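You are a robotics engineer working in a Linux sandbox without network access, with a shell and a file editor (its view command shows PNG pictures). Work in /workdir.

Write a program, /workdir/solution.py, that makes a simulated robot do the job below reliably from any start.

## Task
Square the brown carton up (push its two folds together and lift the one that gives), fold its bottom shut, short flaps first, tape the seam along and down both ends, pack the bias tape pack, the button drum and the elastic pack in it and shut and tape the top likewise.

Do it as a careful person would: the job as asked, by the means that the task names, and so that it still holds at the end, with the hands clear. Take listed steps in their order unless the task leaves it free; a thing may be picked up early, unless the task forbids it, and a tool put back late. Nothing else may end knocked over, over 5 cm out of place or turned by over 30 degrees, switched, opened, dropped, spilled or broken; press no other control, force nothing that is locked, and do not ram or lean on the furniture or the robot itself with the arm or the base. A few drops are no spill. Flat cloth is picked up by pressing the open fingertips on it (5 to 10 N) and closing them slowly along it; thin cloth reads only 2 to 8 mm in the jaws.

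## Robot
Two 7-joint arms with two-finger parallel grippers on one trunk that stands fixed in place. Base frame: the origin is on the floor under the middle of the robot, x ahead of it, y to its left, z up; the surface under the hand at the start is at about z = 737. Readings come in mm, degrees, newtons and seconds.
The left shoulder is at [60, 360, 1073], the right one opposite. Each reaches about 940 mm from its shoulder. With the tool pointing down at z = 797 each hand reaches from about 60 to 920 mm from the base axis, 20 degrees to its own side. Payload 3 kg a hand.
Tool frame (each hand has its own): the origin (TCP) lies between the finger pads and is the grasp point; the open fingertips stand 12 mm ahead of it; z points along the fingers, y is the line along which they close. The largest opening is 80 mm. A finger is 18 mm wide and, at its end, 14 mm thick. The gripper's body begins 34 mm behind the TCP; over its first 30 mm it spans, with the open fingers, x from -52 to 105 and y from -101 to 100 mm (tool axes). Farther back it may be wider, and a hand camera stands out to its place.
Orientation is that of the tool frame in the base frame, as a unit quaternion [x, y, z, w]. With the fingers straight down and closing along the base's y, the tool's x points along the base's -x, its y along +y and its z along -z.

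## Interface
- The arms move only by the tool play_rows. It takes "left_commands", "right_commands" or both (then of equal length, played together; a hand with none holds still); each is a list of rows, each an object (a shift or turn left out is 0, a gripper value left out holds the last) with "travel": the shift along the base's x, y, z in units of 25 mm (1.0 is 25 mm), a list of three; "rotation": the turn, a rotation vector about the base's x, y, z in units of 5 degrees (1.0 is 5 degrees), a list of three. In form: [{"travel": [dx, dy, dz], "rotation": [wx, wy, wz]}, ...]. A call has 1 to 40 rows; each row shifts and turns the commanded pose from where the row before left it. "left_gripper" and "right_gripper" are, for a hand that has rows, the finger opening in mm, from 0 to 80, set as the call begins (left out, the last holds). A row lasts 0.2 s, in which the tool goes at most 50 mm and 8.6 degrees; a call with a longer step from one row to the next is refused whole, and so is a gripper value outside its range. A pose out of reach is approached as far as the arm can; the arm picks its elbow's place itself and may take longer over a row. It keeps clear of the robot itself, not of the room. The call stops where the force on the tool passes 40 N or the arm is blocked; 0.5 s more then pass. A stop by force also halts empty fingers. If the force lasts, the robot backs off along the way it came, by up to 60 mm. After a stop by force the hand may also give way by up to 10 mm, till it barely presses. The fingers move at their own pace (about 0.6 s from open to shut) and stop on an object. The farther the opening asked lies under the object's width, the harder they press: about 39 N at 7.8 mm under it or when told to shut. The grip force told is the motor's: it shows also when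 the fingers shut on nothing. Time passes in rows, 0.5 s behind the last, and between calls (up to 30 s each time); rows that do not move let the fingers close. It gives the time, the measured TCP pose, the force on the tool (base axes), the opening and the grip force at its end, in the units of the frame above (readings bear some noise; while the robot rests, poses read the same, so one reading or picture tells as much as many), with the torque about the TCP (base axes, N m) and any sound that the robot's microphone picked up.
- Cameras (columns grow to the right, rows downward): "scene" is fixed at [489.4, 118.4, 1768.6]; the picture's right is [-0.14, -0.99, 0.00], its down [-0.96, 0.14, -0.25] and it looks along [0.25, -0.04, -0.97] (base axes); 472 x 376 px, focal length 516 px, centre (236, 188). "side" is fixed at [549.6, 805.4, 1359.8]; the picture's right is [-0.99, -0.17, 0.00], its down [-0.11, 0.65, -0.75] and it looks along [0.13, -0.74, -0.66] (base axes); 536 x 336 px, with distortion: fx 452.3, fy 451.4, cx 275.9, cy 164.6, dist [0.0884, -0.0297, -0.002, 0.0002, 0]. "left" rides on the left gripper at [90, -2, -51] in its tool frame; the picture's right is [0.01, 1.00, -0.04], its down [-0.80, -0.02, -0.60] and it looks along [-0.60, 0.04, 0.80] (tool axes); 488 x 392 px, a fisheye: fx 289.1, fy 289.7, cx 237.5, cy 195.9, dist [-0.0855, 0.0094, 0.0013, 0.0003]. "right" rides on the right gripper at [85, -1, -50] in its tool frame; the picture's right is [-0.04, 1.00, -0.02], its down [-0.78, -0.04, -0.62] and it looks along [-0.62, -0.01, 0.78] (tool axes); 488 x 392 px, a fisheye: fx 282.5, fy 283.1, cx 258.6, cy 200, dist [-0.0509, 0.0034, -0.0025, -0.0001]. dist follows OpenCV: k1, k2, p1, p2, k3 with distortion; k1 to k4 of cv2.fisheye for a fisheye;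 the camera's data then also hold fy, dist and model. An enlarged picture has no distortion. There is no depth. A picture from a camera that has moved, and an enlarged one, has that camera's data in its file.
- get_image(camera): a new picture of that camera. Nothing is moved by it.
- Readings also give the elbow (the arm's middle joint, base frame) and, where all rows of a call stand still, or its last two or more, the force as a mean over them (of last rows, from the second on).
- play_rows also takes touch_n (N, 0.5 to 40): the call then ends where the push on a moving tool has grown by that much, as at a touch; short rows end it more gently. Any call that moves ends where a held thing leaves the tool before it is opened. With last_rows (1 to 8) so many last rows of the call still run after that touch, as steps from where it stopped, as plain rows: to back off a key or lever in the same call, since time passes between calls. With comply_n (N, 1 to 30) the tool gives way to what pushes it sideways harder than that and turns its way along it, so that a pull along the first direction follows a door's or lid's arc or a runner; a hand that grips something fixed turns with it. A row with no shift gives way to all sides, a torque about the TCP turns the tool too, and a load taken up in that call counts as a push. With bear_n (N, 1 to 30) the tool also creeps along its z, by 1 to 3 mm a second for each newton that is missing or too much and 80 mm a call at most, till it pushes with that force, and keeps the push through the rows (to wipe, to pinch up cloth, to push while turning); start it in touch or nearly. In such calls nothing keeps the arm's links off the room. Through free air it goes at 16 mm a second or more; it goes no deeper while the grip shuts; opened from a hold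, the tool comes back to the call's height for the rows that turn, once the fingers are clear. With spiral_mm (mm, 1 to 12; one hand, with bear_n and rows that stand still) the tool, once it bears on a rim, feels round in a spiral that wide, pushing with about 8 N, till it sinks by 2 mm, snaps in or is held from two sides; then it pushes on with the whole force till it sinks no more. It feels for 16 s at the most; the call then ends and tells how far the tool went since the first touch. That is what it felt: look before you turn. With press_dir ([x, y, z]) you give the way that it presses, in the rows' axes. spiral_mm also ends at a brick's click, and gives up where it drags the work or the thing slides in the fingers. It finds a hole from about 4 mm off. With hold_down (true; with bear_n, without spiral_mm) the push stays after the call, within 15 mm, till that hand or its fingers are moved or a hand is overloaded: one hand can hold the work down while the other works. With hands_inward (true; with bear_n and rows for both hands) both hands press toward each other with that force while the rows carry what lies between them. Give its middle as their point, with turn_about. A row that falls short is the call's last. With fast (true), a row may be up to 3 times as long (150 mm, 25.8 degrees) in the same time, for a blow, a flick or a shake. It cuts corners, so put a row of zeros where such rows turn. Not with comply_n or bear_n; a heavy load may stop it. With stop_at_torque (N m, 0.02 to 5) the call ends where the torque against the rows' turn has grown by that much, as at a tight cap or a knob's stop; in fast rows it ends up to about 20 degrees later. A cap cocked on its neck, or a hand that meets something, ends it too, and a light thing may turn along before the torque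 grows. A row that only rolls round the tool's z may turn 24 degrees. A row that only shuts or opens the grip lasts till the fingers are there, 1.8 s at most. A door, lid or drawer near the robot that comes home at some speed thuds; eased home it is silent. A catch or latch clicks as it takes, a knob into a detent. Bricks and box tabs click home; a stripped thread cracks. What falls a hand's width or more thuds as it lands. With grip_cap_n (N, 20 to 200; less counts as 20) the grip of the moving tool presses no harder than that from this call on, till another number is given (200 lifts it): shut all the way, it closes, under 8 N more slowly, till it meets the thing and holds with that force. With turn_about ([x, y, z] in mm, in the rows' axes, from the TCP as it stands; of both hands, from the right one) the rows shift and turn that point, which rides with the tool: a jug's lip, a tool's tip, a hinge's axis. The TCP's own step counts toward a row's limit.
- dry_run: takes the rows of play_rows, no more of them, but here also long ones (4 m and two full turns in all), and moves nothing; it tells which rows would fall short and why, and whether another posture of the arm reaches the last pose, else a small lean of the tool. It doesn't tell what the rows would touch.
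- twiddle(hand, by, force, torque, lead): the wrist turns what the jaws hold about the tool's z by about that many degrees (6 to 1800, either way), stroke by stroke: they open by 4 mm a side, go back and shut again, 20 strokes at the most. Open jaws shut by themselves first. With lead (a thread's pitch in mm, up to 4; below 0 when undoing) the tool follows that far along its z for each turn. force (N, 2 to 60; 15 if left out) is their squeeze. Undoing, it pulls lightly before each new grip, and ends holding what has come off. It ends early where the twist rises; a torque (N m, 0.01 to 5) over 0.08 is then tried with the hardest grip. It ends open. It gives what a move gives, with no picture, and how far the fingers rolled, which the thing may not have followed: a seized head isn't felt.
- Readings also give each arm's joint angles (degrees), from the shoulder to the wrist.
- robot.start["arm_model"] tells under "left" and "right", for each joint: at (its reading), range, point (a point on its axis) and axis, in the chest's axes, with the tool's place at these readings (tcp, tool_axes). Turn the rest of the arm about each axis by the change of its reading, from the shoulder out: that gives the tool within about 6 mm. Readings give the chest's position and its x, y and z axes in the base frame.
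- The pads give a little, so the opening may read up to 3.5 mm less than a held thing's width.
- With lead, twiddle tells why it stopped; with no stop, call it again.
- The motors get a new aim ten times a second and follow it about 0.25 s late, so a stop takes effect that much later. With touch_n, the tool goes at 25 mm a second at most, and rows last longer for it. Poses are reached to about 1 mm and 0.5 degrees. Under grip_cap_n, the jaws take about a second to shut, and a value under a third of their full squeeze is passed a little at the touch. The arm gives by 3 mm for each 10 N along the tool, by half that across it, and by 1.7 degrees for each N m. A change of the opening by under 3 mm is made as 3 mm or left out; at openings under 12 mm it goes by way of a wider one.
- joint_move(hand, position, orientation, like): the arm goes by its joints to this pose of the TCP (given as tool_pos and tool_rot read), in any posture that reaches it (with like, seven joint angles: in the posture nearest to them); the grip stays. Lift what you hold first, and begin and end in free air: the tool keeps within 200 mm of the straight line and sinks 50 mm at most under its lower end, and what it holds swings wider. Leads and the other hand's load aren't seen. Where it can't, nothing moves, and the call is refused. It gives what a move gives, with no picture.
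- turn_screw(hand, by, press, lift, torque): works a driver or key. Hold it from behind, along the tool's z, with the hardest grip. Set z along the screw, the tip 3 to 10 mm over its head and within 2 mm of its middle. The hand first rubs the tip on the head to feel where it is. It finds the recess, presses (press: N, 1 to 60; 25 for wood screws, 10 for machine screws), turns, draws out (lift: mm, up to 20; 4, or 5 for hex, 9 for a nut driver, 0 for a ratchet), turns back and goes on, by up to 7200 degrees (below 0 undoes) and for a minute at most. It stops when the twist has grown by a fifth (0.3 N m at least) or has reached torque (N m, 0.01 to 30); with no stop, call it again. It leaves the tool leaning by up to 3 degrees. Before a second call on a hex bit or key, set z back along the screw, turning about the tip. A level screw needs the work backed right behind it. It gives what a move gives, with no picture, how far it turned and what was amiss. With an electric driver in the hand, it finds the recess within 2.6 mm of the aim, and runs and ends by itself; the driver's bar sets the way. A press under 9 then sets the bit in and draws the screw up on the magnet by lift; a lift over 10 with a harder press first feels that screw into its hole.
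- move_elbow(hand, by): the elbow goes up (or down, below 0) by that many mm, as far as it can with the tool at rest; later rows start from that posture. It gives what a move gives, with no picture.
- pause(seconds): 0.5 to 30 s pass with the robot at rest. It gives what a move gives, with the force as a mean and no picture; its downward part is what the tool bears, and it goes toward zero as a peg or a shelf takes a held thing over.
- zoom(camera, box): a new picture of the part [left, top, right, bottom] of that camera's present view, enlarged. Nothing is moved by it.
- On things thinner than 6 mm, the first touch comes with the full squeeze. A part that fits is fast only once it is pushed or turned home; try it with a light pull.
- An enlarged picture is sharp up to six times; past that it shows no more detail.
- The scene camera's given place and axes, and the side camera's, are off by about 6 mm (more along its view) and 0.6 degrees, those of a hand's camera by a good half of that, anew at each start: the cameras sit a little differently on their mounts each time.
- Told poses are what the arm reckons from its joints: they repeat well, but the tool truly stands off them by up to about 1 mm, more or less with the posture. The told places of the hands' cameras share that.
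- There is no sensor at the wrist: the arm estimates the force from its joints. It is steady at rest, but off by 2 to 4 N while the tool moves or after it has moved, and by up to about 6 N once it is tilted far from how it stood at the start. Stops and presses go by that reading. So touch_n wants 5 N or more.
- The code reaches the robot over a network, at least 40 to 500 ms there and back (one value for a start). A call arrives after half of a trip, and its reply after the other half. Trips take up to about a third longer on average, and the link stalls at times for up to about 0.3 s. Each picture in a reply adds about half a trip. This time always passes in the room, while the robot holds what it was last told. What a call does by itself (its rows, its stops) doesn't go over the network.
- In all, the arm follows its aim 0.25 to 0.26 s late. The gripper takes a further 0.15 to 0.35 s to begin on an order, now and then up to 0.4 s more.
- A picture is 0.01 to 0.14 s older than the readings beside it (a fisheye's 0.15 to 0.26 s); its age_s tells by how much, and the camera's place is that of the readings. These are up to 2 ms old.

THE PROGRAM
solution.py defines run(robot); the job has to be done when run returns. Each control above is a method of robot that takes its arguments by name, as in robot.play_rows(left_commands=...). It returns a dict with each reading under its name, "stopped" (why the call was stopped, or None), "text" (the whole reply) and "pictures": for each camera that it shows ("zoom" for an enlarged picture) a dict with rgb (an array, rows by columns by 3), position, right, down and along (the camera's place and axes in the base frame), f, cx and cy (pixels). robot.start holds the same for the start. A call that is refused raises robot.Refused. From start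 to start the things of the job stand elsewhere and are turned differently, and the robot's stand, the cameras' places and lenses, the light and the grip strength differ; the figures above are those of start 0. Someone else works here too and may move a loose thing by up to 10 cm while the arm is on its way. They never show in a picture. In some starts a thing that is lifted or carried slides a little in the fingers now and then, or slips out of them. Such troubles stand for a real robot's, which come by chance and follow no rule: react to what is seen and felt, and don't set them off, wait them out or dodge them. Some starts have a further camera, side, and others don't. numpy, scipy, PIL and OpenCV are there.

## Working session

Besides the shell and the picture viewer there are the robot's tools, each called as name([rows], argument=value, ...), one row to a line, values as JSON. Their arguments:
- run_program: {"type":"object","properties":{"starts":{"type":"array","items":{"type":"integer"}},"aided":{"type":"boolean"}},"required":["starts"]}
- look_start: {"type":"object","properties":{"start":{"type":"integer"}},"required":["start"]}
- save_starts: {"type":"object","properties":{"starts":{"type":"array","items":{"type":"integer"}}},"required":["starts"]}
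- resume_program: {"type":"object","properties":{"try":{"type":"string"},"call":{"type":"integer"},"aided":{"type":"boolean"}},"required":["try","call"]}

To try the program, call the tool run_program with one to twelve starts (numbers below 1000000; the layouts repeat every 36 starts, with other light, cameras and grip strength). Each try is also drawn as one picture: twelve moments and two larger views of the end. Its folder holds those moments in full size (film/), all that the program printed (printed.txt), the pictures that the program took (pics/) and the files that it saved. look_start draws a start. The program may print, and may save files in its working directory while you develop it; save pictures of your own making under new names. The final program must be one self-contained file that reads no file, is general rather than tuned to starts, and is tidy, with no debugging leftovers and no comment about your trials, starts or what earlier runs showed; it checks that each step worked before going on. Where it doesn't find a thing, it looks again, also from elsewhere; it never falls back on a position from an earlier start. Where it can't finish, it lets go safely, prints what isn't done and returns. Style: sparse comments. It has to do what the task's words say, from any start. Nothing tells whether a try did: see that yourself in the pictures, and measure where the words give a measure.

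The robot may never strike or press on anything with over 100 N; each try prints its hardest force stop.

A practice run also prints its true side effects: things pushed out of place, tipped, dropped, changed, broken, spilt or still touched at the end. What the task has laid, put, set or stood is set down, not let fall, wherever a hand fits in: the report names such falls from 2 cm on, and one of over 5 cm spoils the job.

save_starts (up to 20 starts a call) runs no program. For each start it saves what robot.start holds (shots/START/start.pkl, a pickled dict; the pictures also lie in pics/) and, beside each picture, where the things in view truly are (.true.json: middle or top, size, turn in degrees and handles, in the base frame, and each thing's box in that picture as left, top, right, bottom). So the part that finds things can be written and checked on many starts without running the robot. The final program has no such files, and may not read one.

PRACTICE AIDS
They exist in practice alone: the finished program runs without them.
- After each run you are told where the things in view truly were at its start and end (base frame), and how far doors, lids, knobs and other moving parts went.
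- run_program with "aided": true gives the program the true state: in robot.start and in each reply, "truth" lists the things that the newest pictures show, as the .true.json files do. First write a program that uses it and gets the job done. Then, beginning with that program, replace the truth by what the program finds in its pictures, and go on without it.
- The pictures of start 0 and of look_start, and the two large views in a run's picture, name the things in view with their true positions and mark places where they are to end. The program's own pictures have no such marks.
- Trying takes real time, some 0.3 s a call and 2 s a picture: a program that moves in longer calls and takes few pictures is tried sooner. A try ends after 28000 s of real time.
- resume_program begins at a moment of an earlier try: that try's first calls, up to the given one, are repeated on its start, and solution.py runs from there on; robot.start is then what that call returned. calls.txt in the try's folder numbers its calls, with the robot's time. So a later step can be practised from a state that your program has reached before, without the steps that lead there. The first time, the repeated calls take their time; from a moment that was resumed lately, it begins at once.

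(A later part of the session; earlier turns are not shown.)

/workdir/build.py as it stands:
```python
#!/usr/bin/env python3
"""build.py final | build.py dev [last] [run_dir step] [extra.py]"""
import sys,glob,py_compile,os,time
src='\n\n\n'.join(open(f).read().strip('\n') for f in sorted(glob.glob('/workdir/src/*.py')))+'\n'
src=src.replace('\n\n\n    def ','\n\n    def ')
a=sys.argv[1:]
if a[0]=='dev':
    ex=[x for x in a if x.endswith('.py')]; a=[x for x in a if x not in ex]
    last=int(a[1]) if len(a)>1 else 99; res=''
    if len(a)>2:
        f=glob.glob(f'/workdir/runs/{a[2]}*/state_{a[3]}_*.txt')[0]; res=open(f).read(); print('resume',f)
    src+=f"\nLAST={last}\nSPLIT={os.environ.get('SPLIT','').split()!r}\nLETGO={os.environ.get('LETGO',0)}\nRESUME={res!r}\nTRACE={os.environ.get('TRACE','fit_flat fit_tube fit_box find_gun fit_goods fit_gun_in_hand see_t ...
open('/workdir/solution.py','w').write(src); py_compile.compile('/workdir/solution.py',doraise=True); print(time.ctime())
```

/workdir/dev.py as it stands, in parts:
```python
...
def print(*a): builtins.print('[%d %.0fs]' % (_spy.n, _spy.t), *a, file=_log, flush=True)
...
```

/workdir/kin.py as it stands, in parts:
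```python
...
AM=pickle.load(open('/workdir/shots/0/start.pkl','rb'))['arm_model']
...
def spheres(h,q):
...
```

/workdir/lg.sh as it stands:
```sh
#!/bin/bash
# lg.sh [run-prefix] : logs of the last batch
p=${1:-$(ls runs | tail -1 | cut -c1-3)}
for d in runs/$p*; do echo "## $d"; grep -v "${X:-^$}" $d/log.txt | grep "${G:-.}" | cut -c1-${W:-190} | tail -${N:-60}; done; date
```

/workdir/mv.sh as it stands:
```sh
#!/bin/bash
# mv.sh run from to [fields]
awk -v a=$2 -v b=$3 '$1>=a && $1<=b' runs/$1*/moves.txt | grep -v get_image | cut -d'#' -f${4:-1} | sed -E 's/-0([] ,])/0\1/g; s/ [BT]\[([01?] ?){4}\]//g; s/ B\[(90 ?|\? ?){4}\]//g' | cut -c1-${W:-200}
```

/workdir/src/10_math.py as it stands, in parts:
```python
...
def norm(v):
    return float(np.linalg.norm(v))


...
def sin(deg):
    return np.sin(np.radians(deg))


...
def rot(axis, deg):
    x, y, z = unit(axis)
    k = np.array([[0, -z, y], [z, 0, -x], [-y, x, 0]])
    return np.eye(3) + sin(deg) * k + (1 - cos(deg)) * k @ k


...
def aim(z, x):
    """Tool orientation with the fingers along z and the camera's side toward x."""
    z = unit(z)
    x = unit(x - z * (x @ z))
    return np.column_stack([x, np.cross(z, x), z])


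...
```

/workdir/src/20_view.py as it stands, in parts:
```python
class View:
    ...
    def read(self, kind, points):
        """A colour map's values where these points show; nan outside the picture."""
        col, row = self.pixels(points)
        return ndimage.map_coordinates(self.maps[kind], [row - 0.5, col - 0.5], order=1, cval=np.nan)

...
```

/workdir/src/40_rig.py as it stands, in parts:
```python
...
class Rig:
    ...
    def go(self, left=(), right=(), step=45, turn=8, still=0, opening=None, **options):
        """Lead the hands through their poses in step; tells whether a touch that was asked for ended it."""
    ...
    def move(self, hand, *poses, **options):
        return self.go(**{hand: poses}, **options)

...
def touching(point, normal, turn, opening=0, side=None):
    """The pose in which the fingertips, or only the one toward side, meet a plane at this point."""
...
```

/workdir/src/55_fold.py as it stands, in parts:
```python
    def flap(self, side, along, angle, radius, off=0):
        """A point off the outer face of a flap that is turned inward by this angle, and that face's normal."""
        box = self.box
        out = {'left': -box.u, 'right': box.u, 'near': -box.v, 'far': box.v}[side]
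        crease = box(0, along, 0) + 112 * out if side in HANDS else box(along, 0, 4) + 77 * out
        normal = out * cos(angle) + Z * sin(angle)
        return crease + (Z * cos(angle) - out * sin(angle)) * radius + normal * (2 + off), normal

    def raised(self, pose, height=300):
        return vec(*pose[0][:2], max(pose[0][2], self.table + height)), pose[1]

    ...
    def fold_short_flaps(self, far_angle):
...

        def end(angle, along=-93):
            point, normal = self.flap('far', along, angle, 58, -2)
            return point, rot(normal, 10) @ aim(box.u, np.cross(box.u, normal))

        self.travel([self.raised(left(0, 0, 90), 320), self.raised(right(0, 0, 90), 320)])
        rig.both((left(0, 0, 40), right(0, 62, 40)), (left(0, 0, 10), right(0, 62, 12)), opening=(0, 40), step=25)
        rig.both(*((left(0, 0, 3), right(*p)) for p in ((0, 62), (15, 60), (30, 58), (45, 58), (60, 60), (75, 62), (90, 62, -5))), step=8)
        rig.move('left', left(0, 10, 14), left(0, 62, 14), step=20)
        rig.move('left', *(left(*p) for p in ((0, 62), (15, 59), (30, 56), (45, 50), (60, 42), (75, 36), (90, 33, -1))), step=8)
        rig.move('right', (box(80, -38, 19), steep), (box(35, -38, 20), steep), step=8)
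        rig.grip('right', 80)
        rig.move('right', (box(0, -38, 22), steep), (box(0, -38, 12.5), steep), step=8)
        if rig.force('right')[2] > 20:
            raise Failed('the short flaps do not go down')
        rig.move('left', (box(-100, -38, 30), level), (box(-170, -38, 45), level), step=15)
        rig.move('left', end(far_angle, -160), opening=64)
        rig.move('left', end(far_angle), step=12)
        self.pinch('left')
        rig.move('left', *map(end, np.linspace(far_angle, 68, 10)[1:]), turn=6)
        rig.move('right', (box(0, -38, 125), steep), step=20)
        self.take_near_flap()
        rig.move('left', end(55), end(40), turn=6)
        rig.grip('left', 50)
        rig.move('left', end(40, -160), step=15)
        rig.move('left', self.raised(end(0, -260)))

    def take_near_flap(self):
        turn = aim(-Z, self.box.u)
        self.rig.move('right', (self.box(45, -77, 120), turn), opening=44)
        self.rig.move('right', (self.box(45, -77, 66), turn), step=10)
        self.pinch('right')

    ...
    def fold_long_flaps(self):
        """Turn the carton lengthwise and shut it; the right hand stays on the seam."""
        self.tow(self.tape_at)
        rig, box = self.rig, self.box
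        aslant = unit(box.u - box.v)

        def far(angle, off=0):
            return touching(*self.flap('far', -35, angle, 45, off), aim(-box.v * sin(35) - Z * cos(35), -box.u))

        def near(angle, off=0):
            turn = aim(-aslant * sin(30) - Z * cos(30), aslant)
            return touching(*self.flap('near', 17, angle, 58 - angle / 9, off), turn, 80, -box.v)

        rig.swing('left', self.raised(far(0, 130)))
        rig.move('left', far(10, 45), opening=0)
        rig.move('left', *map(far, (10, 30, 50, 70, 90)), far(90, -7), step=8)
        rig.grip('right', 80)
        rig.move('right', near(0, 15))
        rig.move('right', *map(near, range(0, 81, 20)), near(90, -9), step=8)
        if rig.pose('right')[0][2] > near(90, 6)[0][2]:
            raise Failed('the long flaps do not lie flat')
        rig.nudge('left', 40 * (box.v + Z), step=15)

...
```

View /workdir/m.png

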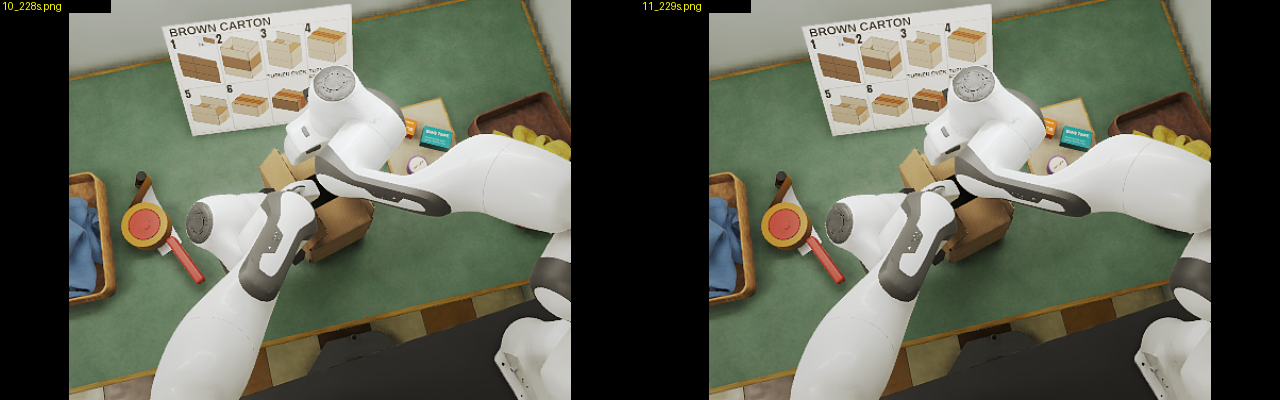

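```bash
cd /workdir && ./mv.sh 038 123 136 2 | tr '\n' '|'; cat > gaps.py <<'E'
import sys,glob,numpy as np,kin
for d in sorted(glob.glob('runs/%s*'%sys.argv[1])):
  o=[]
  for l in open(d+'/moves.txt'):
    p=l.split('#')
    if len(p)<3: continue
    q=[np.array(eval(x),float) for x in p[1].split()]
    A,B=kin.spheres('left',q[0]),kin.spheres('right',q[1])
    D=np.linalg.norm(A[:,None,:3]-B[None,:,:3],axis=2)-A[:,None,3]-B[None,:,3]
    if D.min()<float(sys.argv[2]): o.append('%s %s %.0f %s'%(*p[0].split()[:2],D.min(),tuple(map(int,np.unravel_index(D.argmin(),D.shape)))))
  print(d,'; '.join(o))
E
python3 gaps.py 038 40; python3 gaps.py 036 40; sed -n 27,36p kin.py; python3 -c "
import kin
print(kin.AM['left'])"; python3 - <<'E'
import re
s=open('/workdir/runs/038_start37/calls.txt').read().split('\n')
print([l[:300] for l in s[-6:]])
E
```

```text
 -9,12,9,146,96,81,-45 36,14,14,123,-5,44,54 | -9,12,9,146,96,81,-45 35,5,15,117,-2,59,51 | -9,12,9,146,96,81,-45 34,-5,16,129,1,56,-41 | -9,12,9,146,96,81,-45 34,-1,16,133,0,48,-40 | -9,11,9,146,96,81,-45 34,-1,16,133,0,48,-40 | -8,10,9,145,95,80,-30 34,-1,16,133,0,48,-40 | -8,9,9,142,92,78,-12 34,-1,16,133,0,48,-40 | -8,9,9,142,92,78,-12 34,-1,16,133,0,48,-40 | -13,10,4,141,83,84,-12 34,-1,16,133,0,48,-40 | -18,10,-2,126,68,97,41 34,-1,16,133,0,48,-40 | -18,10,-2,126,68,97,40 25,19,9,106,-4,55,-155 | 2,-26,0,152,44,54,-15 25,19,9,106,-4,55,-155 | 11,-12,8,151,58,38,-18 25,19,9,106,-3,55,-155 | 16,-2,14,143,64,30,-14 24,19,8,106,-5,56,-156 |runs/038_start37 106 fold_short_flaps 35 (45, 36); 107 fold_short_flaps 34 (45, 36); 108 fold_short_flaps 5 (43, 42); 109 fold_short_flaps 5 (43, 42); 110 fold_short_flaps 3 (45, 36); 113 fold_short_flaps 30 (36, 36); 114 pinch 30 (36, 36); 115 fold_short_flaps 28 (36, 36); 116 fold_short_flaps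 26 (36, 36); 117 fold_short_flaps 31 (36, 36); 118 fold_short_flaps 31 (36, 36); 119 fold_short_flaps 19 (43, 42); 120 fold_short_flaps 12 (43, 42); 121 fold_short_flaps 7 (43, 42); 122 fold_short_flaps 16 (43, 36); 123 fold_short_flaps 22 (43, 36)
runs/036_start37 88 fold_short_flaps 29 (45, 36); 90 fold_short_flaps 22 (43, 36)
def ik(h,P,R,q,it=30):
    q=np.array(q,float); lo,hi=np.array(AM[h]['range']).T
    for _ in range(it):
        p,r,ax,pt=fk(h,q); e=np.r_[(P-p)/300,np.radians(rv(R@r.T))]
        J=np.vstack([np.cross(ax,p-pt).T/300,ax.T]); Ji=J.T@np.linalg.inv(J@J.T+1e-4*np.eye(6))
        g=np.radians(np.maximum(0,lo+20-q)-np.maximum(0,q-hi+20))*.2
        d=np.degrees(Ji@e+(np.eye(7)-Ji@J)@g); d*=min(1,15/max(abs(d).max(),1e-9)); q=np.clip(q+d,lo,hi)
        if np.linalg.norm(e)<1e-3 and abs(d).max()<.2: break
    p,r,_,_=fk(h,q)
    return q,np.linalg.norm(P-p)+5*np.linalg.norm(rv(R@r.T))
{'at': [2.69, -12.72, 4.46, 138.64, 1.22, 53.98, 6.29], 'range': [[-164.0, 164.0], [-99.0, 99.0], [-164.0, 164.0], [6.0, 174.0], [-164.0, 164.0], [-33.0, 179.0], [-209.0, 119.0]], 'point': [[60.0, 360.0, 0.0], [60.0, 360.0, 0.0], [-9.5, 363.3, 308.2], [70.3, 353.1, 326.4], [427.2, 311.8, 167.7], [427.2, 311.8, 167.7], [514.8, 302.0, 60.8]], 'axis': [[0.0, 0.0, -1.0], [0.0469, 0.9989, 0.0], [0.22, -0.0103, -0.9755], [0.1225, 0.9923, 0.0171], [-0.8046, 0.0892, 0.5871], [0.1101, 0.9939, -0.0002], [-0.0012, 0.0003, 1.0]], 'slides': [False, False, False, False, False, False, False], 'tcp': [514.9, 302.0, -39.2], 'tool_axes': [[-1.0, 0.0006, -0.0012], [0.0006, 1.0, -0.0003], [0.0012, -0.0003, -1.0]], 'A': array([[ 0. ,  0. , -1. ],
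       [ 0. ,  1. ,  0. ],
       [ 0.2, -0. , -1. ],
       [ 0.1,  1. ,  0. ],
       [-0.8,  0.1,  0.6],
       [ 0.1,  1. , -0. ],
       [-0. ,  0. ,  1. ]]), 'P': array([[ 60. , 360. ,   0. ],
       [ 60. , 360. ,   0. ],
       [ -9.5, 363.3, 308.2],
       [ 70.3, 353.1, 326.4],
       [427.2, 311.8, 167.7],
       [427.2, 311.8, 167.7],
       [514.8, 302. ,  60.8]])}
['135 224.5 s play_rows', '136 228.4 s play_rows', '137 228.5 s get_image', '138 228.6 s get_image', '139 228.7 s get_image', '']
```

```bash
cd /workdir && SPLIT="fold_long_flaps" ./build.py dev 7 038 5; grep -n "^ *13[0-3] " runs/038_start37/calls.txt; head -3 runs/038_start37/calls.txt
```

```text
resume /workdir/runs/038_start37/state_5_132.txt
Mon Jan  4 10:43:43 2027
130:130 213.8 s play_rows
131:131 215.4 s play_rows
132:132 216.9 s play_rows
133:133 220.8 s play_rows
1 2.9 s play_rows
2 4.0 s pause
3 4.0 s get_image
```

resume_program(try="038_start37", call=132, aided=true)

```text
start 37: the program ran to its end; ended at 235 s after 18 calls; force stops 1, the hardest at 52 N; side effects: post carton back bottom is still touched; post carton front bottom is still touched; picture: runs/039_start37/film.png
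truly, at the start (base frame, mm): brown carton middle [611.0, 144.0, 749.0], turned -97.0 degrees; bias tape pack middle [610.0, -323.0, 774.0], turned -122.0 degrees; brown carton inside top [567.0, 149.0, 825.0], turned -97.0 degrees; button drum middle [553.0, -251.0, 775.0], turned 112.0 degrees; elastic pack middle [667.0, -256.0, 773.0], turned 54.0 degrees; red tape gun middle [578.0, 400.0, 776.0], turned 20.0 degrees; brown carton left wall middle [615.0, 178.0, 755.0], turned to 2.0 degrees (shut 90.0, open 0.0); brown carton left bottom flap middle [531.0, 188.0, 755.0], turned to 0.0 degrees (shut 90.0, open 0.0); brown carton left top flap middle [700.0, 169.0, 755.0], turned to 0.0 degrees (shut 90.0, open 0.0); brown carton front bottom flap middle [523.0, 154.0, 749.0], turned to 0.0 degrees (shut 90.0, open 0.0); brown carton front top flap middle [700.0, 133.0, 749.0], turned to 0.0 degrees (shut 90.0, open 0.0); order board middle [614.0, -286.0, 753.0], turned -92.0 degrees; brown carton back wall middle [594.0, -5.0, 758.0], turned to 178.0 degrees (shut 90.0, open 0.0); brown carton back bottom flap middle [506.0, 5.0, 758.0], turned to 0.0 degrees (shut 90.0, open 0.0); carton leaflet middle [874.0, 40.0, 880.0], turned -100.0 degrees; small yellow t-shirt middle [473.0, -529.0, 797.0], its own corners (two of the hem, then the upper outer ends) [[484.0, -608.0, 767.0], [470.0, -536.0, 767.0], [568.0, -473.0, 767.0], [401.0, -590.0, 767.0]], the middle of its top edge [490.0, -444.0, 771.0], 20% lying open
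truly, at the end (base frame, mm): brown carton middle [543.0, -51.0, 873.0], turned 14.0 degrees; bias tape pack middle [610.0, -323.0, 774.0], turned -122.0 degrees; brown carton inside top [524.0, 24.0, 918.0], turned 14.0 degrees; button drum middle [553.0, -251.0, 775.0], turned 112.0 degrees; elastic pack middle [667.0, -256.0, 773.0], turned 54.0 degrees; brown carton back bottom flap middle [518.0, 75.0, 953.0], turned to 40.9 degrees (shut 90.0, open 0.0); brown carton front bottom flap middle [542.0, -49.0, 962.0], turned to 2.8 degrees (shut 90.0, open 0.0); brown carton left bottom flap middle [456.0, 5.0, 925.0], turned to 83.2 degrees (shut 90.0, open 0.0); brown carton back wall middle [512.0, 100.0, 873.0], turned to 92.5 degrees (shut 90.0, open 0.0); brown carton right bottom flap middle [599.0, 43.0, 921.0], turned to 88.5 degrees (shut 90.0, open 0.0); brown carton left wall middle [419.0, -2.0, 873.0], turned to 87.5 degrees (shut 90.0, open 0.0); brown carton right wall middle [636.0, 51.0, 873.0], turned to 87.5 degrees (shut 90.0, open 0.0); brown carton back top flap middle [512.0, 99.0, 785.0], turned to 1.1 degrees (shut 90.0, open 0.0); brown carton left top flap middle [419.0, -2.0, 789.0], turned to 0.0 degrees (shut 90.0, open 0.0); brown carton front top flap middle [542.0, -51.0, 785.0], turned to 0.6 degrees (shut 90.0, open 0.0); brown carton right top flap middle [636.0, 51.0, 789.0], turned to -0.1 degrees (shut 90.0, open 0.0)
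truly, parts that move: brown carton left wall turns from 90 (shut) to 0 (open) degrees: 2 at the start, 2 to 88.1 on the way, 87.5 at the end; brown carton left bottom flap turns from 90 (shut) to 0 (open) degrees: 0 at the start, 0 to 90.5 on the way, 83.2 at the end; brown carton left top flap turns from 90 (shut) to 0 (open) degrees: 0 at the start, 0 to 0 on the way, 0 at the end; brown carton front bottom flap turns from 90 (shut) to 0 (open) degrees: 0 at the start, -0.1 to 5.1 on the way, 2.8 at the end; brown carton front top flap turns from 90 (shut) to 0 (open) degrees: 0 at the start, -0.3 to 2.7 on the way, 0.6 at the end; brown carton back wall turns from 90 (shut) to 0 (open) degrees: 178 at the start, 91.9 to 178 on the way, 92.5 at the end; brown carton back bottom flap turns from 90 (shut) to 0 (open) degrees: 0 at the start, -0.5 to 64.4 on the way, 40.9 at the end; brown carton right bottom flap turns from 90 (shut) to 0 (open) degrees: -0.1 at the start, -0.1 to 90.5 on the way, 88.5 at the end
```

```bash
cd /workdir && ./lg.sh 039; ./mv.sh 039 133 175 1,2| sed -E 's/fold_(short|long)_flaps//; s/ T\[[^]]*\]//; s/ t90//'; python3 gaps.py 039 40
```

```text
## runs/039_start37
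[147 235s] >> fold_long_flaps stopped in row 2 (left hand): the force on the tool passed its limit at 52 N 
[147 235s] FAILED 5 fold the long bottom flaps Failed('stopped in row 2 (left hand): the force on the tool passed its limit at 52 N (the readings are from after the stop); the commanded pose
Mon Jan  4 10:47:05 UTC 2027
133 tow L 548,328,1047 F-1,-1,-1 w50 R 409,8,987 F2,-1,-1 w3 W88 B[81 88 0 33] box 472,77,874 y-78  # -18,10,-2,126,68,97,40 32,-1,14,133,0,48,-56 
134 tow L 548,328,1047 F-1,-1,-2 w50 R 431,-8,987 F2,0,0 w3 W88 B[81 88 0 33] box 478,74,873 y-65  # -18,10,-2,126,68,97,40 31,0,13,132,0,48,-71 
135 tow L 548,328,1047 F-1,0,-1 w50 R 456,-20,987 F1,-1,-1 w3 W87 B[81 88 0 33] box 484,70,873 y-53  # -18,10,-2,126,68,97,40 29,2,12,130,0,48,-86 
136 tow L 548,328,1047 F-1,-1,-1 w50 R 483,-28,987 F2,-1,1 w3 W87 B[81 88 0 33] box 491,66,874 y-40  # -18,10,-2,126,68,97,40 28,4,11,127,-1,49,-101 
137 tow L 548,328,1047 F-1,0,-1 w50 R 510,-31,987 F2,0,1 w3 W87 B[81 88 0 33] box 498,62,874 y-28  # -18,10,-2,126,68,97,40 26,7,10,122,-2,50,-115 
138 tow L 548,328,1047 F-1,-1,-2 w50 R 538,-31,987 F-1,-2,2 w3 W87 B[81 88 0 33] box 505,57,873 y-15  # -18,10,-2,126,68,97,40 24,11,11,118,-2,51,-129 
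139 tow L 548,328,1047 F-1,-1,-2 w50 R 563,-27,987 F2,-1,-1 w3 W87 B[81 88 0 33] box 512,52,873 y-3  # -18,10,-2,126,68,97,40 26,15,8,112,-2,53,-142 
140 tow L 548,328,1047 F-1,-1,-2 w50 R 588,-18,987 F2,-1,-1 w3 W87 B[81 88 0 33] box 521,48,874 y10  # -18,10,-2,126,68,97,40 24,19,9,106,-4,55,-155 
141  L 456,268,1047 F0,2,0 w50 R 587,-18,987 F1,0,-2 w3 W87 B[81 88 0 33] box 520,48,874 y10  # 2,-26,0,152,44,54,-15 24,19,9,106,-4,55,-155 
142  L 473,175,979 F-1,2,0 w0 R 587,-18,987 F1,-1,-2 w3 W87 B[81 88 0 33] box 520,48,874 y10  # 10,-12,8,151,58,38,-18 24,19,9,106,-4,55,-155 
143  L 480,131,971 F2,2,0 w0 R 587,-18,987 F2,-1,-1 w3 W87 B[81 88 0 33] box 520,48,874 y10  # 14,-7,11,147,61,34,-16 24,19,9,106,-4,55,-155 
144  L 483,116,966 F-1,0,1 w0 R 587,-18,987 F2,-1,-1 w3 W87 B[81 88 0 33] box 520,48,874 y10  # 14,-5,12,146,62,33,-16 24,19,9,106,-4,55,-155 
145  L 485,106,964 F-5,12,11 w0 R 589,-22,987 F5,-9,-2 w3 W87 B[81 88 1 35] box 522,42,873 y10  # 15,-4,12,145,64,32,-16 24,19,9,106,-4,55,-155 
146  L 488,84,962 F-18,28,10 w0 R 596,-32,987 F19,-26,0 w5 W88 B[82 88 5 36] box 527,24,874 y14  # 16,-2,14,143,63,30,-13 24,19,8,106,-5,55,-155 
147  L 489,82,962 F-2,4,4 w0 R 599,-36,987 F3,-5,1 w4 W88 B[83 88 3 41] box 528,23,873 y14 stopped in row 2 (left hand): the force on the tool passed its limit at 52 N  # 16,-2,14,1
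runs/039_start37 
```

```bash
cd /workdir && sed -i 's/(45, -77, /(78, -77, /g; s/self.flap(.far., -35, angle, 45/self.flap('"'far'"', -42, angle, 45/; s/(90, 33, -1))), step=8/(90, 33, -10))), step=8/; s/np.linspace(far_angle, 68, 10)/np.linspace(far_angle, 63, 10)/' src/55_fold.py && grep -n "78, -77\|-42, angle\|33, -10\|63, 10" src/55_fold.py | wc -l; SPLIT="fold_long_flaps" ./build.py dev 99 036 4
```

```text
7
resume /workdir/runs/036_start37/state_4_84.txt
Mon Jan  4 10:47:24 2027
```

resume_program(try="036_start37", call=84, aided=true)

```text
start 37: the program ran to its end; ended at 220 s after 40 calls; force stops 1, the hardest at 49 N; side effects: post carton back bottom is still touched; post carton front bottom is still touched; picture: runs/040_start37/film.png
truly, at the start (base frame, mm): brown carton middle [611.0, 144.0, 749.0], turned -97.0 degrees; bias tape pack middle [610.0, -323.0, 774.0], turned -122.0 degrees; brown carton inside top [567.0, 149.0, 825.0], turned -97.0 degrees; button drum middle [553.0, -251.0, 775.0], turned 112.0 degrees; elastic pack middle [667.0, -256.0, 773.0], turned 54.0 degrees; red tape gun middle [578.0, 400.0, 776.0], turned 20.0 degrees; brown carton left wall middle [615.0, 178.0, 755.0], turned to 2.0 degrees (shut 90.0, open 0.0); brown carton left bottom flap middle [531.0, 188.0, 755.0], turned to 0.0 degrees (shut 90.0, open 0.0); brown carton left top flap middle [700.0, 169.0, 755.0], turned to 0.0 degrees (shut 90.0, open 0.0); brown carton front bottom flap middle [523.0, 154.0, 749.0], turned to 0.0 degrees (shut 90.0, open 0.0); brown carton front top flap middle [700.0, 133.0, 749.0], turned to 0.0 degrees (shut 90.0, open 0.0); order board middle [614.0, -286.0, 753.0], turned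 -92.0 degrees; brown carton back wall middle [594.0, -5.0, 758.0], turned to 178.0 degrees (shut 90.0, open 0.0); brown carton back bottom flap middle [506.0, 5.0, 758.0], turned to 0.0 degrees (shut 90.0, open 0.0); carton leaflet middle [874.0, 40.0, 880.0], turned -100.0 degrees; small yellow t-shirt middle [473.0, -529.0, 797.0], its own corners (two of the hem, then the upper outer ends) [[484.0, -608.0, 767.0], [470.0, -536.0, 767.0], [568.0, -473.0, 767.0], [401.0, -590.0, 767.0]], the middle of its top edge [490.0, -444.0, 771.0], 20% lying open
truly, at the end (base frame, mm): brown carton middle [556.0, -50.0, 874.0], turned 16.0 degrees; bias tape pack middle [610.0, -323.0, 774.0], turned -122.0 degrees; brown carton inside top [535.0, 24.0, 918.0], turned 16.0 degrees; button drum middle [553.0, -251.0, 775.0], turned 112.0 degrees; elastic pack middle [667.0, -256.0, 773.0], turned 54.0 degrees; brown carton back bottom flap middle [527.0, 76.0, 954.0], turned to 39.8 degrees (shut 90.0, open 0.0); brown carton front bottom flap middle [555.0, -49.0, 962.0], turned to 1.8 degrees (shut 90.0, open 0.0); brown carton left bottom flap middle [467.0, 3.0, 925.0], turned to 83.0 degrees (shut 90.0, open 0.0); brown carton back wall middle [520.0, 99.0, 873.0], turned to 92.5 degrees (shut 90.0, open 0.0); brown carton right bottom flap middle [608.0, 46.0, 921.0], turned to 88.5 degrees (shut 90.0, open 0.0); brown carton left wall middle [430.0, -6.0, 874.0], turned to 87.5 degrees (shut 90.0, open 0.0); brown carton right wall middle [646.0, 55.0, 874.0], turned to 87.5 degrees (shut 90.0, open 0.0); brown carton back top flap middle [520.0, 99.0, 785.0], turned to 1.1 degrees (shut 90.0, open 0.0); brown carton left top flap middle [430.0, -6.0, 789.0], turned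 to 0.0 degrees (shut 90.0, open 0.0); brown carton right top flap middle [646.0, 55.0, 789.0], turned to -0.1 degrees (shut 90.0, open 0.0); brown carton front top flap middle [556.0, -50.0, 785.0], turned to 0.4 degrees (shut 90.0, open 0.0)
truly, parts that move: brown carton left wall turns from 90 (shut) to 0 (open) degrees: 2 at the start, 2 to 88.1 on the way, 87.5 at the end; brown carton left bottom flap turns from 90 (shut) to 0 (open) degrees: 0 at the start, 0 to 99.8 on the way, 83 at the end; brown carton left top flap turns from 90 (shut) to 0 (open) degrees: 0 at the start, 0 to 0 on the way, 0 at the end; brown carton front bottom flap turns from 90 (shut) to 0 (open) degrees: 0 at the start, -0.1 to 3 on the way, 1.8 at the end; brown carton front top flap turns from 90 (shut) to 0 (open) degrees: 0 at the start, -0.4 to 3.8 on the way, 0.4 at the end; brown carton back wall turns from 90 (shut) to 0 (open) degrees: 178 at the start, 91.9 to 178 on the way, 92.5 at the end; brown carton back bottom flap turns from 90 (shut) to 0 (open) degrees: 0 at the start, -1.1 to 62.7 on the way, 39.8 at the end; brown carton right bottom flap turns from 90 (shut) to 0 (open) degrees: -0.1 at the start, -0.1 to 90.6 on the way, 88.5 at the end
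```

```bash
cd /workdir && ./lg.sh 040; ./mv.sh 040 90 200 | grep -v " tow " | sed -E 's/fold_(short|long)_flaps//; s/ T\[[^]]*\]//; s/ t90//'
```

```text
## runs/040_start37
[106 202s] done 4 fold the short bottom flaps W88 B[81 88 0 33] T[0 -0 0 1] box 467,70,873 y-91 t90 
[121 220s] >> fold_long_flaps stopped in row 2 (left hand): the force on the tool passed its limit at 49 N 
[121 220s] FAILED 5 fold the long bottom flaps Failed('stopped in row 2 (left hand): the force on the tool passed its limit at 49 N (the readings are from after the stop); the commanded pose
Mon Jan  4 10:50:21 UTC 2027
90  L 431,158,927 F-1,1,16 w0 R 428,-13,934 F1,-5,8 w40 W88 B[100 91 0 -1] box 465,70,873 y-91  
91  L 431,158,927 F-1,1,15 w0 R 428,36,941 F1,-2,1 w40 W87 B[100 83 0 -1] box 466,70,873 y-91  
92  L 431,158,927 F-1,1,16 w0 R 428,36,941 F1,-2,3 w80 W87 B[100 78 0 -1] box 466,70,873 y-91  
93  L 431,158,927 F-1,1,16 w0 R 429,71,933 F2,0,1 w80 W87 B[100 90 0 -1] box 466,70,873 y-91  
94  L 431,241,965 F-1,-1,-1 w0 R 429,71,934 F0,0,2 w80 W87 B[90 90 0 -1] box 466,70,873 y-91  
95  L 547,228,982 F-1,0,-1 w64 R 429,71,934 F0,-1,3 w80 W87 B[90 90 0 -1] box 466,70,873 y-91  
96  L 545,161,982 F-1,2,0 w64 R 429,71,934 F0,0,2 w80 W87 B[90 90 0 -1] box 466,70,873 y-91  
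97 pinch L 545,161,982 F-3,1,0 w3 R 430,71,934 F1,0,2 w80 W87 B[90 90 0 -1] box 466,70,873 y-91  
98  L 493,162,950 F-2,0,6 w3 R 430,71,934 F1,0,2 w80 W87 B[90 90 0 63] box 466,70,873 y-91  
99  L 493,162,950 F-1,0,5 w3 R 429,70,1046 F3,-2,-1 w80 W87 B[87 89 0 63] box 466,70,873 y-91  
100 take_near_flap L 493,162,950 F-1,0,6 w3 R 390,-6,1041 F2,0,-1 w44 W87 B[87 89 0 63] box 466,70,873 y-91  
101 take_near_flap L 493,162,950 F-1,0,6 w3 R 390,-6,987 F2,0,-1 w44 W87 B[87 89 0 63] box 466,70,873 y-91  
102 pinch L 493,162,950 F-1,0,6 w3 R 389,-6,987 F2,0,-1 w3 W87 B[87 89 0 63] box 466,70,873 y-91  
103  L 508,162,968 F0,0,0 w3 R 389,-6,987 F1,0,0 w3 W88 B[83 88 0 40] box 467,70,873 y-91  
104  L 508,162,968 F-1,0,-1 w50 R 390,-6,987 F2,1,0 w3 W88 B[82 88 0 33] box 467,70,873 y-91  
105  L 509,229,969 F0,-1,0 w50 R 390,-6,987 F2,0,-1 w3 W88 B[81 88 0 33] box 467,70,873 y-91  
106  L 548,328,1047 F-1,0,-1 w50 R 390,-6,987 F2,0,-1 w3 W88 B[81 88 0 33] box 467,70,873 y-91  
115  L 449,266,1047 F0,0,0 w50 R 621,-12,987 F2,0,-2 w3 W87 B[81 88 0 33] box 531,50,874 y10  
116  L 465,174,979 F-2,1,0 w0 R 621,-12,987 F2,0,-1 w3 W87 B[81 88 0 33] box 532,50,874 y10  
117  L 473,130,971 F-1,2,-1 w0 R 621,-12,987 F2,0,-1 w3 W87 B[81 88 0 33] box 531,50,874 y10  
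118  L 476,116,966 F-1,1,0 w0 R 621,-12,987 F1,0,0 w3 W87 B[81 88 0 33] box 532,50,874 y10  
119  L 478,104,964 F-7,10,11 w0 R 623,-16,987 F5,-7,-1 w3 W87 B[82 88 1 35] box 533,44,873 y11  
120  L 478,80,962 F-21,22,9 w0 R 630,-23,987 F22,-18,0 w5 W87 B[82 88 3 37] box 536,27,874 y15  
121  L 480,78,962 F-2,4,3 w0 R 633,-27,987 F5,-4,-1 w5 W88 B[83 88 2 40] box 538,24,874 y16 stopped in row 2 (left hand): the force on the tool passed its limit at 49 N  
```

```bash
cd /workdir && for r in 024 025 026 027 028; do echo "# $r"; head -4 runs/${r}_start0/printed.txt | cut -c1-220; done; cat exp/e17.py | head -24
```

```text
# 024
# 025
# 026
Traceback (most recent call last):
# 027
# 028
Traceback (most recent call last):
def run(robot):
    b=Bot(robot); c=V(501,125,910); u=-Y; v=X
    def B(a,bb,w): return c+u*a+v*bb+Z*w
    def edge(a,at=-93,r=60,off=0):
        d=Z*cs(a)-v*sn(a); return B(at,77,4)+d*r+(v*cs(a)+Z*sn(a))*off,zx(u,d)
    b.mv('right',B(45,-77,115),zx(-Z,u),g=40); b.mv('right',B(45,-77,66),step=15); b.mv('right',g=0,still=4); b.st('grip'); print(b.w('right'))
    b.mv('left',[edge(50),edge(35)]); b.mv('left',g=24,still=4); b.mv('left',*edge(35,-150),step=15); b.st('rel'); b.pic('left')
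    b.mv('left',V(560,380,1000),zx(-Y*sn(75)-Z*cs(75),Z))
    c0=c; c1=V(565,110,910); path=[]
    for t in np.linspace(0,1,8)[1:]:
        c=c0+(c1-c0)*t; v=rot(Z,100*t)@X; u=np.cross(v,Z); path.append((B(45,-77,66),zx(-Z,u)))
    b.mv('right',path,turn=6); b.pic('side'); b.pic('left'); b.st('yawed')
    RB=zx(-v*sn(75)-Z*cs(75),Z)
    def back(a,r,off=0):
        d=Z*cs(a)-v*sn(a); n=v*cs(a)+Z*sn(a); return touch_at(B(0,77,4)+d*r+n*(2+off),n,RB),RB
    b.mv('left',*back(30,42,25),g=80); b.mv('left',[back(30,42),back(50,40),back(68,36)],step=8); b.st('back')
    b.mv('right',g=54,still=4); b.st('open')
    RH=zx(-Z,u)
    def hold(vv,w,at=45): return B(at,vv,w+12),RH
    def near(a,r=58): return hold(-77+r*sn(a)-2*cs(a)+27,4+r*cs(a)+2*sn(a))
    for a in (0,15,30,45,62):
        b.mv('right',*near(a),step=8); b.st(a)
    b.pic('side'); b.pic('right')
    b.mv('right',*hold(0,20),step=5); b.st(20)
```

```bash
cd /workdir && ls runs/025_start0; for r in 022 023 024 025 026 027 028; do echo "# $r"; cat runs/${r}_start0/log*.txt | grep -E "^(\[?[0-9]* ?)?(rel|yawed|back|open|left off|grip)| (rel|yawed|back|open|left off) " | head -5 | cut -c1-220; done
```

```text
calls.txt
film
film.png
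log.txt
pics
printed.txt
q.txt
solution.py
# 022
# 023
# 024
grip t134 L 524,218,940 F 5.2,-1.8,6.7 R 424,80,976 F 2.2,0.0,-1.4 W89 B[88 88 -0 65] T[-0 0 -0 1] c 425,126,864 y-90 t90
rel t139 L 544,274,963 F 5.3,-1.7,1.0 R 424,80,976 F 1.9,-0.5,-1.3 W89 B[84 86 -0 33] T[-0 0 0 1] c 425,126,864 y-90 t90
yawed t146 L 560,380,1000 F 3.2,-1.9,1.5 R 623,42,976 F 1.0,-0.7,-1.2 W89 B[84 86 -0 32] T[? 0 -0 1] c 577,35,864 y10 t90
back t150 L 556,165,943 F 2.9,1.1,10.6 R 622,41,976 F 1.8,-2.2,0.3 W89 B[87 88 0 63] T[? 0 1 -0] c 577,33,864 y10 t90
open t152 L 556,164,943 F 3.3,0.0,10.5 R 622,43,976 F 3.9,-0.4,0.1 W89 B[87 88 1 60] T[? 0 3 -1] c 578,29,864 y10 t90
# 025
back t149 L 567,205,892 F 3.3,1.7,1.9 R 623,42,976 F 2.2,-0.9,-1.5 W89 B[84 86 -0 32] T[? 0 -0 1] c 577,35,864 y10 t90
open t151 L 567,205,892 F 3.9,1.0,2.2 R 622,42,976 F 1.3,-0.1,-1.5 W89 B[83 86 -0 32] T[? 0 -0 1] c 577,35,864 y10 t90
left off t165 L 555,273,896 F 5.2,-1.7,2.2 R 610,120,928 F 3.9,-3.1,18.5 W88 B[90 90 90 90] T[? 0 ? 3] c 578,52,864 y11 t90
{'name': 'brown carton back wall', 'centre': [552.0, 204.0, 864.0], 'moves': 'turns', 'axis': [0.0, 0.0, 1.0], 'pivot': [660.0, 224.0, 864.0], 'now': 91.7, 'shut_open': [90.0, 0.0]}
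# 026
# 027
back t153 L 524,135,932 F -3.7,7.0,23.6 R 624,39,977 F 5.8,-7.7,-1.6 W87 B[90 90 3 90] T[-0 0 2 0] c 580,26,864 y12 t90
open t156 L 525,133,931 F -1.4,2.2,21.8 R 625,38,977 F 0.9,-0.8,-1.5 W87 B[90 90 1 90] T[-0 0 3 -1] c 580,24,864 y12 t90
left off t167 L 516,172,964 F 2.3,-0.8,1.3 R 609,127,930 F -2.5,-2.1,13.8 W87 B[90 90 90 90] T[-0 0 -0 ?] c 580,28,864 y12 t90
# 028
```

```bash
cd /workdir && python3 - <<'E'
s=open('src/55_fold.py').read()
s=s.replace('''        def end(angle, along=-93):
            point, normal = self.flap('far', along, angle, 58, -2)
            return point, rot(normal, 10) @ aim(box.u, np.cross(box.u, normal))
''','''        def end(angle, along=-93, off=0):
            point, normal = self.flap('far', along, angle, 58, off - 2)
            return point, rot(normal, 10) @ aim(box.u, np.cross(box.u, normal))

        def far(angle, off=0):
            return touching(*self.flap('far', 20, angle, 44 / sin(angle), off), steep, 80)
''')
a=s.index("        rig.move('left', *map(end, np.linspace(far_angle"); b=s.index("    def take_near_flap")
s=s[:a]+'''        rig.move('left', *map(end, np.linspace(far_angle, 60, 10)[1:]), turn=6)
        rig.move('right', (box(0, -38, 72), steep), (box(20, 42, 72), steep), far(60, 2), step=18)
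        rig.move('left', end(60, off=7), opening=22, still=3)
        rig.move('left', end(60, -160, 7), step=15)
        rig.move('right', far(75), far(90), far(90, -7), step=6, still=2)
        rig.go([self.raised(end(0, -260))], [far(60), (box(20, 42, 125), steep)])
        self.take_near_flap()

'''+s[b:]
s=s.replace("rig.move('left', far(10, 45), opening=0)","rig.move('left', far(30, 30), opening=0)").replace("map(far, (10, 30, 50, 70, 90))","map(far, (30, 50, 70, 90))")
open('src/55_fold.py','w').write(s)
E
./build.py dev 99 036 4
```

```text
resume /workdir/runs/036_start37/state_4_84.txt
Mon Jan  4 10:51:11 2027
```

resume_program(try="036_start37", call=84, aided=true)

```text
start 37: the program ran to its end; ended at 215 s after 29 calls; force stops 1, the hardest at 44 N; side effects: post carton back bottom is still touched; post carton front bottom is still touched; picture: runs/041_start37/film.png
truly, at the start (base frame, mm): brown carton middle [611.0, 144.0, 749.0], turned -97.0 degrees; bias tape pack middle [610.0, -323.0, 774.0], turned -122.0 degrees; brown carton inside top [567.0, 149.0, 825.0], turned -97.0 degrees; button drum middle [553.0, -251.0, 775.0], turned 112.0 degrees; elastic pack middle [667.0, -256.0, 773.0], turned 54.0 degrees; red tape gun middle [578.0, 400.0, 776.0], turned 20.0 degrees; brown carton left wall middle [615.0, 178.0, 755.0], turned to 2.0 degrees (shut 90.0, open 0.0); brown carton left bottom flap middle [531.0, 188.0, 755.0], turned to 0.0 degrees (shut 90.0, open 0.0); brown carton left top flap middle [700.0, 169.0, 755.0], turned to 0.0 degrees (shut 90.0, open 0.0); brown carton front bottom flap middle [523.0, 154.0, 749.0], turned to 0.0 degrees (shut 90.0, open 0.0); brown carton front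 top flap middle [700.0, 133.0, 749.0], turned to 0.0 degrees (shut 90.0, open 0.0); order board middle [614.0, -286.0, 753.0], turned -92.0 degrees; brown carton back wall middle [594.0, -5.0, 758.0], turned to 178.0 degrees (shut 90.0, open 0.0); brown carton back bottom flap middle [506.0, 5.0, 758.0], turned to 0.0 degrees (shut 90.0, open 0.0); carton leaflet middle [874.0, 40.0, 880.0], turned -100.0 degrees; small yellow t-shirt middle [473.0, -529.0, 797.0], its own corners (two of the hem, then the upper outer ends) [[484.0, -608.0, 767.0], [470.0, -536.0, 767.0], [568.0, -473.0, 767.0], [401.0, -590.0, 767.0]], the middle of its top edge [490.0, -444.0, 771.0], 20% lying open
truly, at the end (base frame, mm): brown carton middle [548.0, -42.0, 873.0], turned 12.0 degrees; bias tape pack middle [610.0, -323.0, 774.0], turned -122.0 degrees; brown carton inside top [532.0, 33.0, 918.0], turned 12.0 degrees; button drum middle [553.0, -251.0, 775.0], turned 112.0 degrees; elastic pack middle [667.0, -256.0, 773.0], turned 54.0 degrees; brown carton back bottom flap middle [528.0, 77.0, 942.0], turned to 61.9 degrees (shut 90.0, open 0.0); brown carton left bottom flap middle [463.0, 17.0, 922.0], turned to 86.7 degrees (shut 90.0, open 0.0); brown carton front bottom flap middle [548.0, -41.0, 962.0], turned to 1.6 degrees (shut 90.0, open 0.0); brown carton back wall middle [521.0, 110.0, 873.0], turned to 92.2 degrees (shut 90.0, open 0.0); brown carton right bottom flap middle [606.0, 51.0, 921.0], turned to 88.9 degrees (shut 90.0, open 0.0); brown carton left wall middle [425.0, 10.0, 873.0], turned to 87.8 degrees (shut 90.0, open 0.0); brown carton right wall middle [644.0, 58.0, 873.0], turned to 87.8 degrees (shut 90.0, open 0.0); brown carton back top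 flap middle [521.0, 110.0, 785.0], turned to -0.0 degrees (shut 90.0, open 0.0); brown carton left top flap middle [425.0, 10.0, 789.0], turned to 0.0 degrees (shut 90.0, open 0.0); brown carton right top flap middle [644.0, 57.0, 789.0], turned to -0.1 degrees (shut 90.0, open 0.0); brown carton front top flap middle [548.0, -42.0, 785.0], turned to 0.3 degrees (shut 90.0, open 0.0)
truly, parts that move: brown carton left wall turns from 90 (shut) to 0 (open) degrees: 2 at the start, 2 to 88.1 on the way, 87.8 at the end; brown carton left bottom flap turns from 90 (shut) to 0 (open) degrees: 0 at the start, 0 to 99.9 on the way, 86.7 at the end; brown carton left top flap turns from 90 (shut) to 0 (open) degrees: 0 at the start, 0 to 0 on the way, 0 at the end; brown carton front bottom flap turns from 90 (shut) to 0 (open) degrees: 0 at the start, -0.1 to 1.6 on the way, 1.6 at the end; brown carton front top flap turns from 90 (shut) to 0 (open) degrees: 0 at the start, 0 to 3.5 on the way, 0.3 at the end; brown carton back wall turns from 90 (shut) to 0 (open) degrees: 178 at the start, 91.9 to 178 on the way, 92.2 at the end; brown carton back bottom flap turns from 90 (shut) to 0 (open) degrees: 0 at the start, -0.5 to 90.1 on the way, 61.9 at the end; brown carton right bottom flap turns from 90 (shut) to 0 (open) degrees: -0.1 at the start, -0.1 to 90.5 on the way, 88.9 at the end
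```

```bash
cd /workdir && ./lg.sh 041; ./mv.sh 041 98 200 | sed -E 's/fold_(short|long)_flaps//; s/ T\[[^]]*\]//; s/ t90//'
```

```text
## runs/041_start37
[106 204s] done 4 fold the short bottom flaps W88 B[84 88 -0 44] T[0 -0 1 1] box 466,70,873 y-91 t90 
[110 215s] >> fold_long_flaps stopped in row 14 (left hand): the force on the tool passed its limit at 44 N 
[110 215s] FAILED 5 fold the long bottom flaps Failed('stopped in row 14 (left hand): the force on the tool passed its limit at 44 N (the readings are from after the stop); the commanded pos
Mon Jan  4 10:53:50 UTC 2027
98  L 495,162,953 F-3,-1,7 w3 R 430,70,934 F2,0,3 w80 W88 B[90 90 0 59] box 467,70,873 y-90  
99  L 495,162,953 F0,-1,6 w3 R 511,49,965 F2,-1,0 w80 W88 B[86 89 0 60] box 468,70,873 y-90  
100  L 498,162,959 F0,-1,0 w22 R 512,50,968 F3,-1,2 w80 W87 B[85 89 0 53] box 464,70,873 y-91  
101  L 499,229,958 F-2,0,-1 w22 R 512,50,968 F3,-2,2 w80 W87 B[85 89 0 52] box 464,70,873 y-91  
102  L 499,229,959 F-2,-1,-1 w22 R 502,50,938 F2,-2,10 w80 W87 B[90 90 0 90] box 462,70,873 y-91  
103  L 548,328,1046 F-1,0,-1 w22 R 508,50,1046 F1,-2,1 w80 W88 B[84 88 0 44] box 458,70,873 y-91  
104 take_near_flap L 548,328,1047 F0,-1,-2 w22 R 389,-7,1040 F3,-1,-1 w44 W88 B[84 88 0 44] box 458,70,873 y-91  
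105 take_near_flap L 548,328,1047 F0,-1,-2 w22 R 388,-7,987 F1,0,0 w44 W88 B[84 88 0 44] box 458,70,873 y-91  
106 pinch L 548,328,1047 F0,-1,-2 w22 R 388,-7,986 F2,0,-1 w3 W88 B[84 88 0 44] box 466,70,873 y-91  
107 tow L 547,328,1047 F-1,0,0 w22 R 620,-13,986 F2,-2,-2 w3 W87 B[84 89 0 43] box 530,49,874 y10  
108  L 449,266,1047 F0,1,-1 w22 R 620,-13,986 F2,-2,-1 w3 W87 B[84 89 0 43] box 530,49,874 y10  
109  L 472,141,980 F-1,1,0 w0 R 620,-13,986 F2,0,-1 w3 W87 B[84 89 0 43] box 530,49,874 y10  
110  L 482,75,956 F-2,4,2 w2 R 626,-23,986 F1,-4,2 w4 W88 B[87 89 2 63] box 534,34,873 y12 stopped in row 14 (left hand): the force on the tool passed its limit at 44 N  
```

```bash
cd /workdir && sed -i 's/map(far, (30, 50, 70, 90))/map(far, range(30, 91, 6))/' src/55_fold.py && SPLIT=fold_long_flaps ./build.py dev 99 041 5
```

```text
resume /workdir/runs/041_start37/state_5_106.txt
Mon Jan  4 10:54:00 2027
```

resume_program(try="041_start37", call=106, aided=true)

```text
start 37: the program ran to its end; ended at 268 s after 48 calls; force stops 0; side effects: post carton back bottom is still touched; post carton front bottom is still touched; tape gun is still touched; picture: runs/042_start37/film.png
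truly, at the start (base frame, mm): brown carton middle [611.0, 144.0, 749.0], turned -97.0 degrees; bias tape pack middle [610.0, -323.0, 774.0], turned -122.0 degrees; brown carton inside top [567.0, 149.0, 825.0], turned -97.0 degrees; button drum middle [553.0, -251.0, 775.0], turned 112.0 degrees; elastic pack middle [667.0, -256.0, 773.0], turned 54.0 degrees; red tape gun middle [578.0, 400.0, 776.0], turned 20.0 degrees; brown carton left wall middle [615.0, 178.0, 755.0], turned to 2.0 degrees (shut 90.0, open 0.0); brown carton left bottom flap middle [531.0, 188.0, 755.0], turned to 0.0 degrees (shut 90.0, open 0.0); brown carton left top flap middle [700.0, 169.0, 755.0], turned to 0.0 degrees (shut 90.0, open 0.0); brown carton front bottom flap middle [523.0, 154.0, 749.0], turned to 0.0 degrees (shut 90.0, open 0.0); brown carton front top flap middle [700.0, 133.0, 749.0], turned to 0.0 degrees (shut 90.0, open 0.0); order board middle [614.0, -286.0, 753.0], turned -92.0 degrees; brown carton back wall middle [594.0, -5.0, 758.0], turned to 178.0 degrees (shut 90.0, open 0.0); brown carton back bottom flap middle [506.0, 5.0, 758.0], turned to 0.0 degrees (shut 90.0, open 0.0); carton leaflet middle [874.0, 40.0, 880.0], turned -100.0 degrees; small yellow t-shirt middle [473.0, -529.0, 797.0], its own corners (two of the hem, then the upper outer ends) [[484.0, -608.0, 767.0], [470.0, -536.0, 767.0], [568.0, -473.0, 767.0], [401.0, -590.0, 767.0]], the middle of its top edge [490.0, -444.0, 771.0], 20% lying open
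truly, at the end (base frame, mm): brown carton middle [542.0, -31.0, 873.0], turned 13.0 degrees; bias tape pack middle [610.0, -323.0, 774.0], turned -122.0 degrees; brown carton inside top [525.0, 43.0, 918.0], turned 13.0 degrees; button drum middle [553.0, -251.0, 775.0], turned 112.0 degrees; elastic pack middle [667.0, -256.0, 773.0], turned 54.0 degrees; brown carton right bottom flap middle [600.0, 62.0, 920.0], turned to 89.6 degrees (shut 90.0, open 0.0); brown carton back bottom flap middle [523.0, 83.0, 927.0], turned to 85.2 degrees (shut 90.0, open 0.0); brown carton front bottom flap middle [534.0, 6.0, 926.0], turned to 87.0 degrees (shut 90.0, open 0.0); brown carton right wall middle [637.0, 69.0, 873.0], turned to 87.5 degrees (shut 90.0, open 0.0); brown carton back wall middle [514.0, 120.0, 873.0], turned to 92.5 degrees (shut 90.0, open 0.0); brown carton left bottom flap middle [457.0, 26.0, 920.0], turned to 89.6 degrees (shut 90.0, open 0.0); brown carton right top flap middle [637.0, 69.0, 789.0], turned to -0.1 degrees (shut 90.0, open 0.0); brown carton left wall middle [419.0, 19.0, 873.0], turned to 87.5 degrees (shut 90.0, open 0.0); brown carton back top flap middle [514.0, 118.0, 785.0], turned to 2.9 degrees (shut 90.0, open 0.0); brown carton front top flap middle [542.0, -32.0, 785.0], turned to -0.9 degrees (shut 90.0, open 0.0); brown carton left top flap middle [419.0, 19.0, 789.0], turned to 0.0 degrees (shut 90.0, open 0.0)
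truly, parts that move: brown carton left wall turns from 90 (shut) to 0 (open) degrees: 2 at the start, 2 to 88.1 on the way, 87.5 at the end; brown carton left bottom flap turns from 90 (shut) to 0 (open) degrees: 0 at the start, 0 to 99.9 on the way, 89.6 at the end; brown carton left top flap turns from 90 (shut) to 0 (open) degrees: 0 at the start, 0 to 0 on the way, 0 at the end; brown carton front bottom flap turns from 90 (shut) to 0 (open) degrees: 0 at the start, -0.2 to 90.3 on the way, 87 at the end; brown carton front top flap turns from 90 (shut) to 0 (open) degrees: 0 at the start, -1.4 to 3.5 on the way, -0.9 at the end; brown carton back wall turns from 90 (shut) to 0 (open) degrees: 178 at the start, 91.9 to 178 on the way, 92.5 at the end; brown carton back bottom flap turns from 90 (shut) to 0 (open) degrees: 0 at the start, -0.5 to 90.3 on the way, 85.2 at the end; brown carton right bottom flap turns from 90 (shut) to 0 (open) degrees: -0.1 at the start, -0.1 to 90.5 on the way, 89.6 at the end
```

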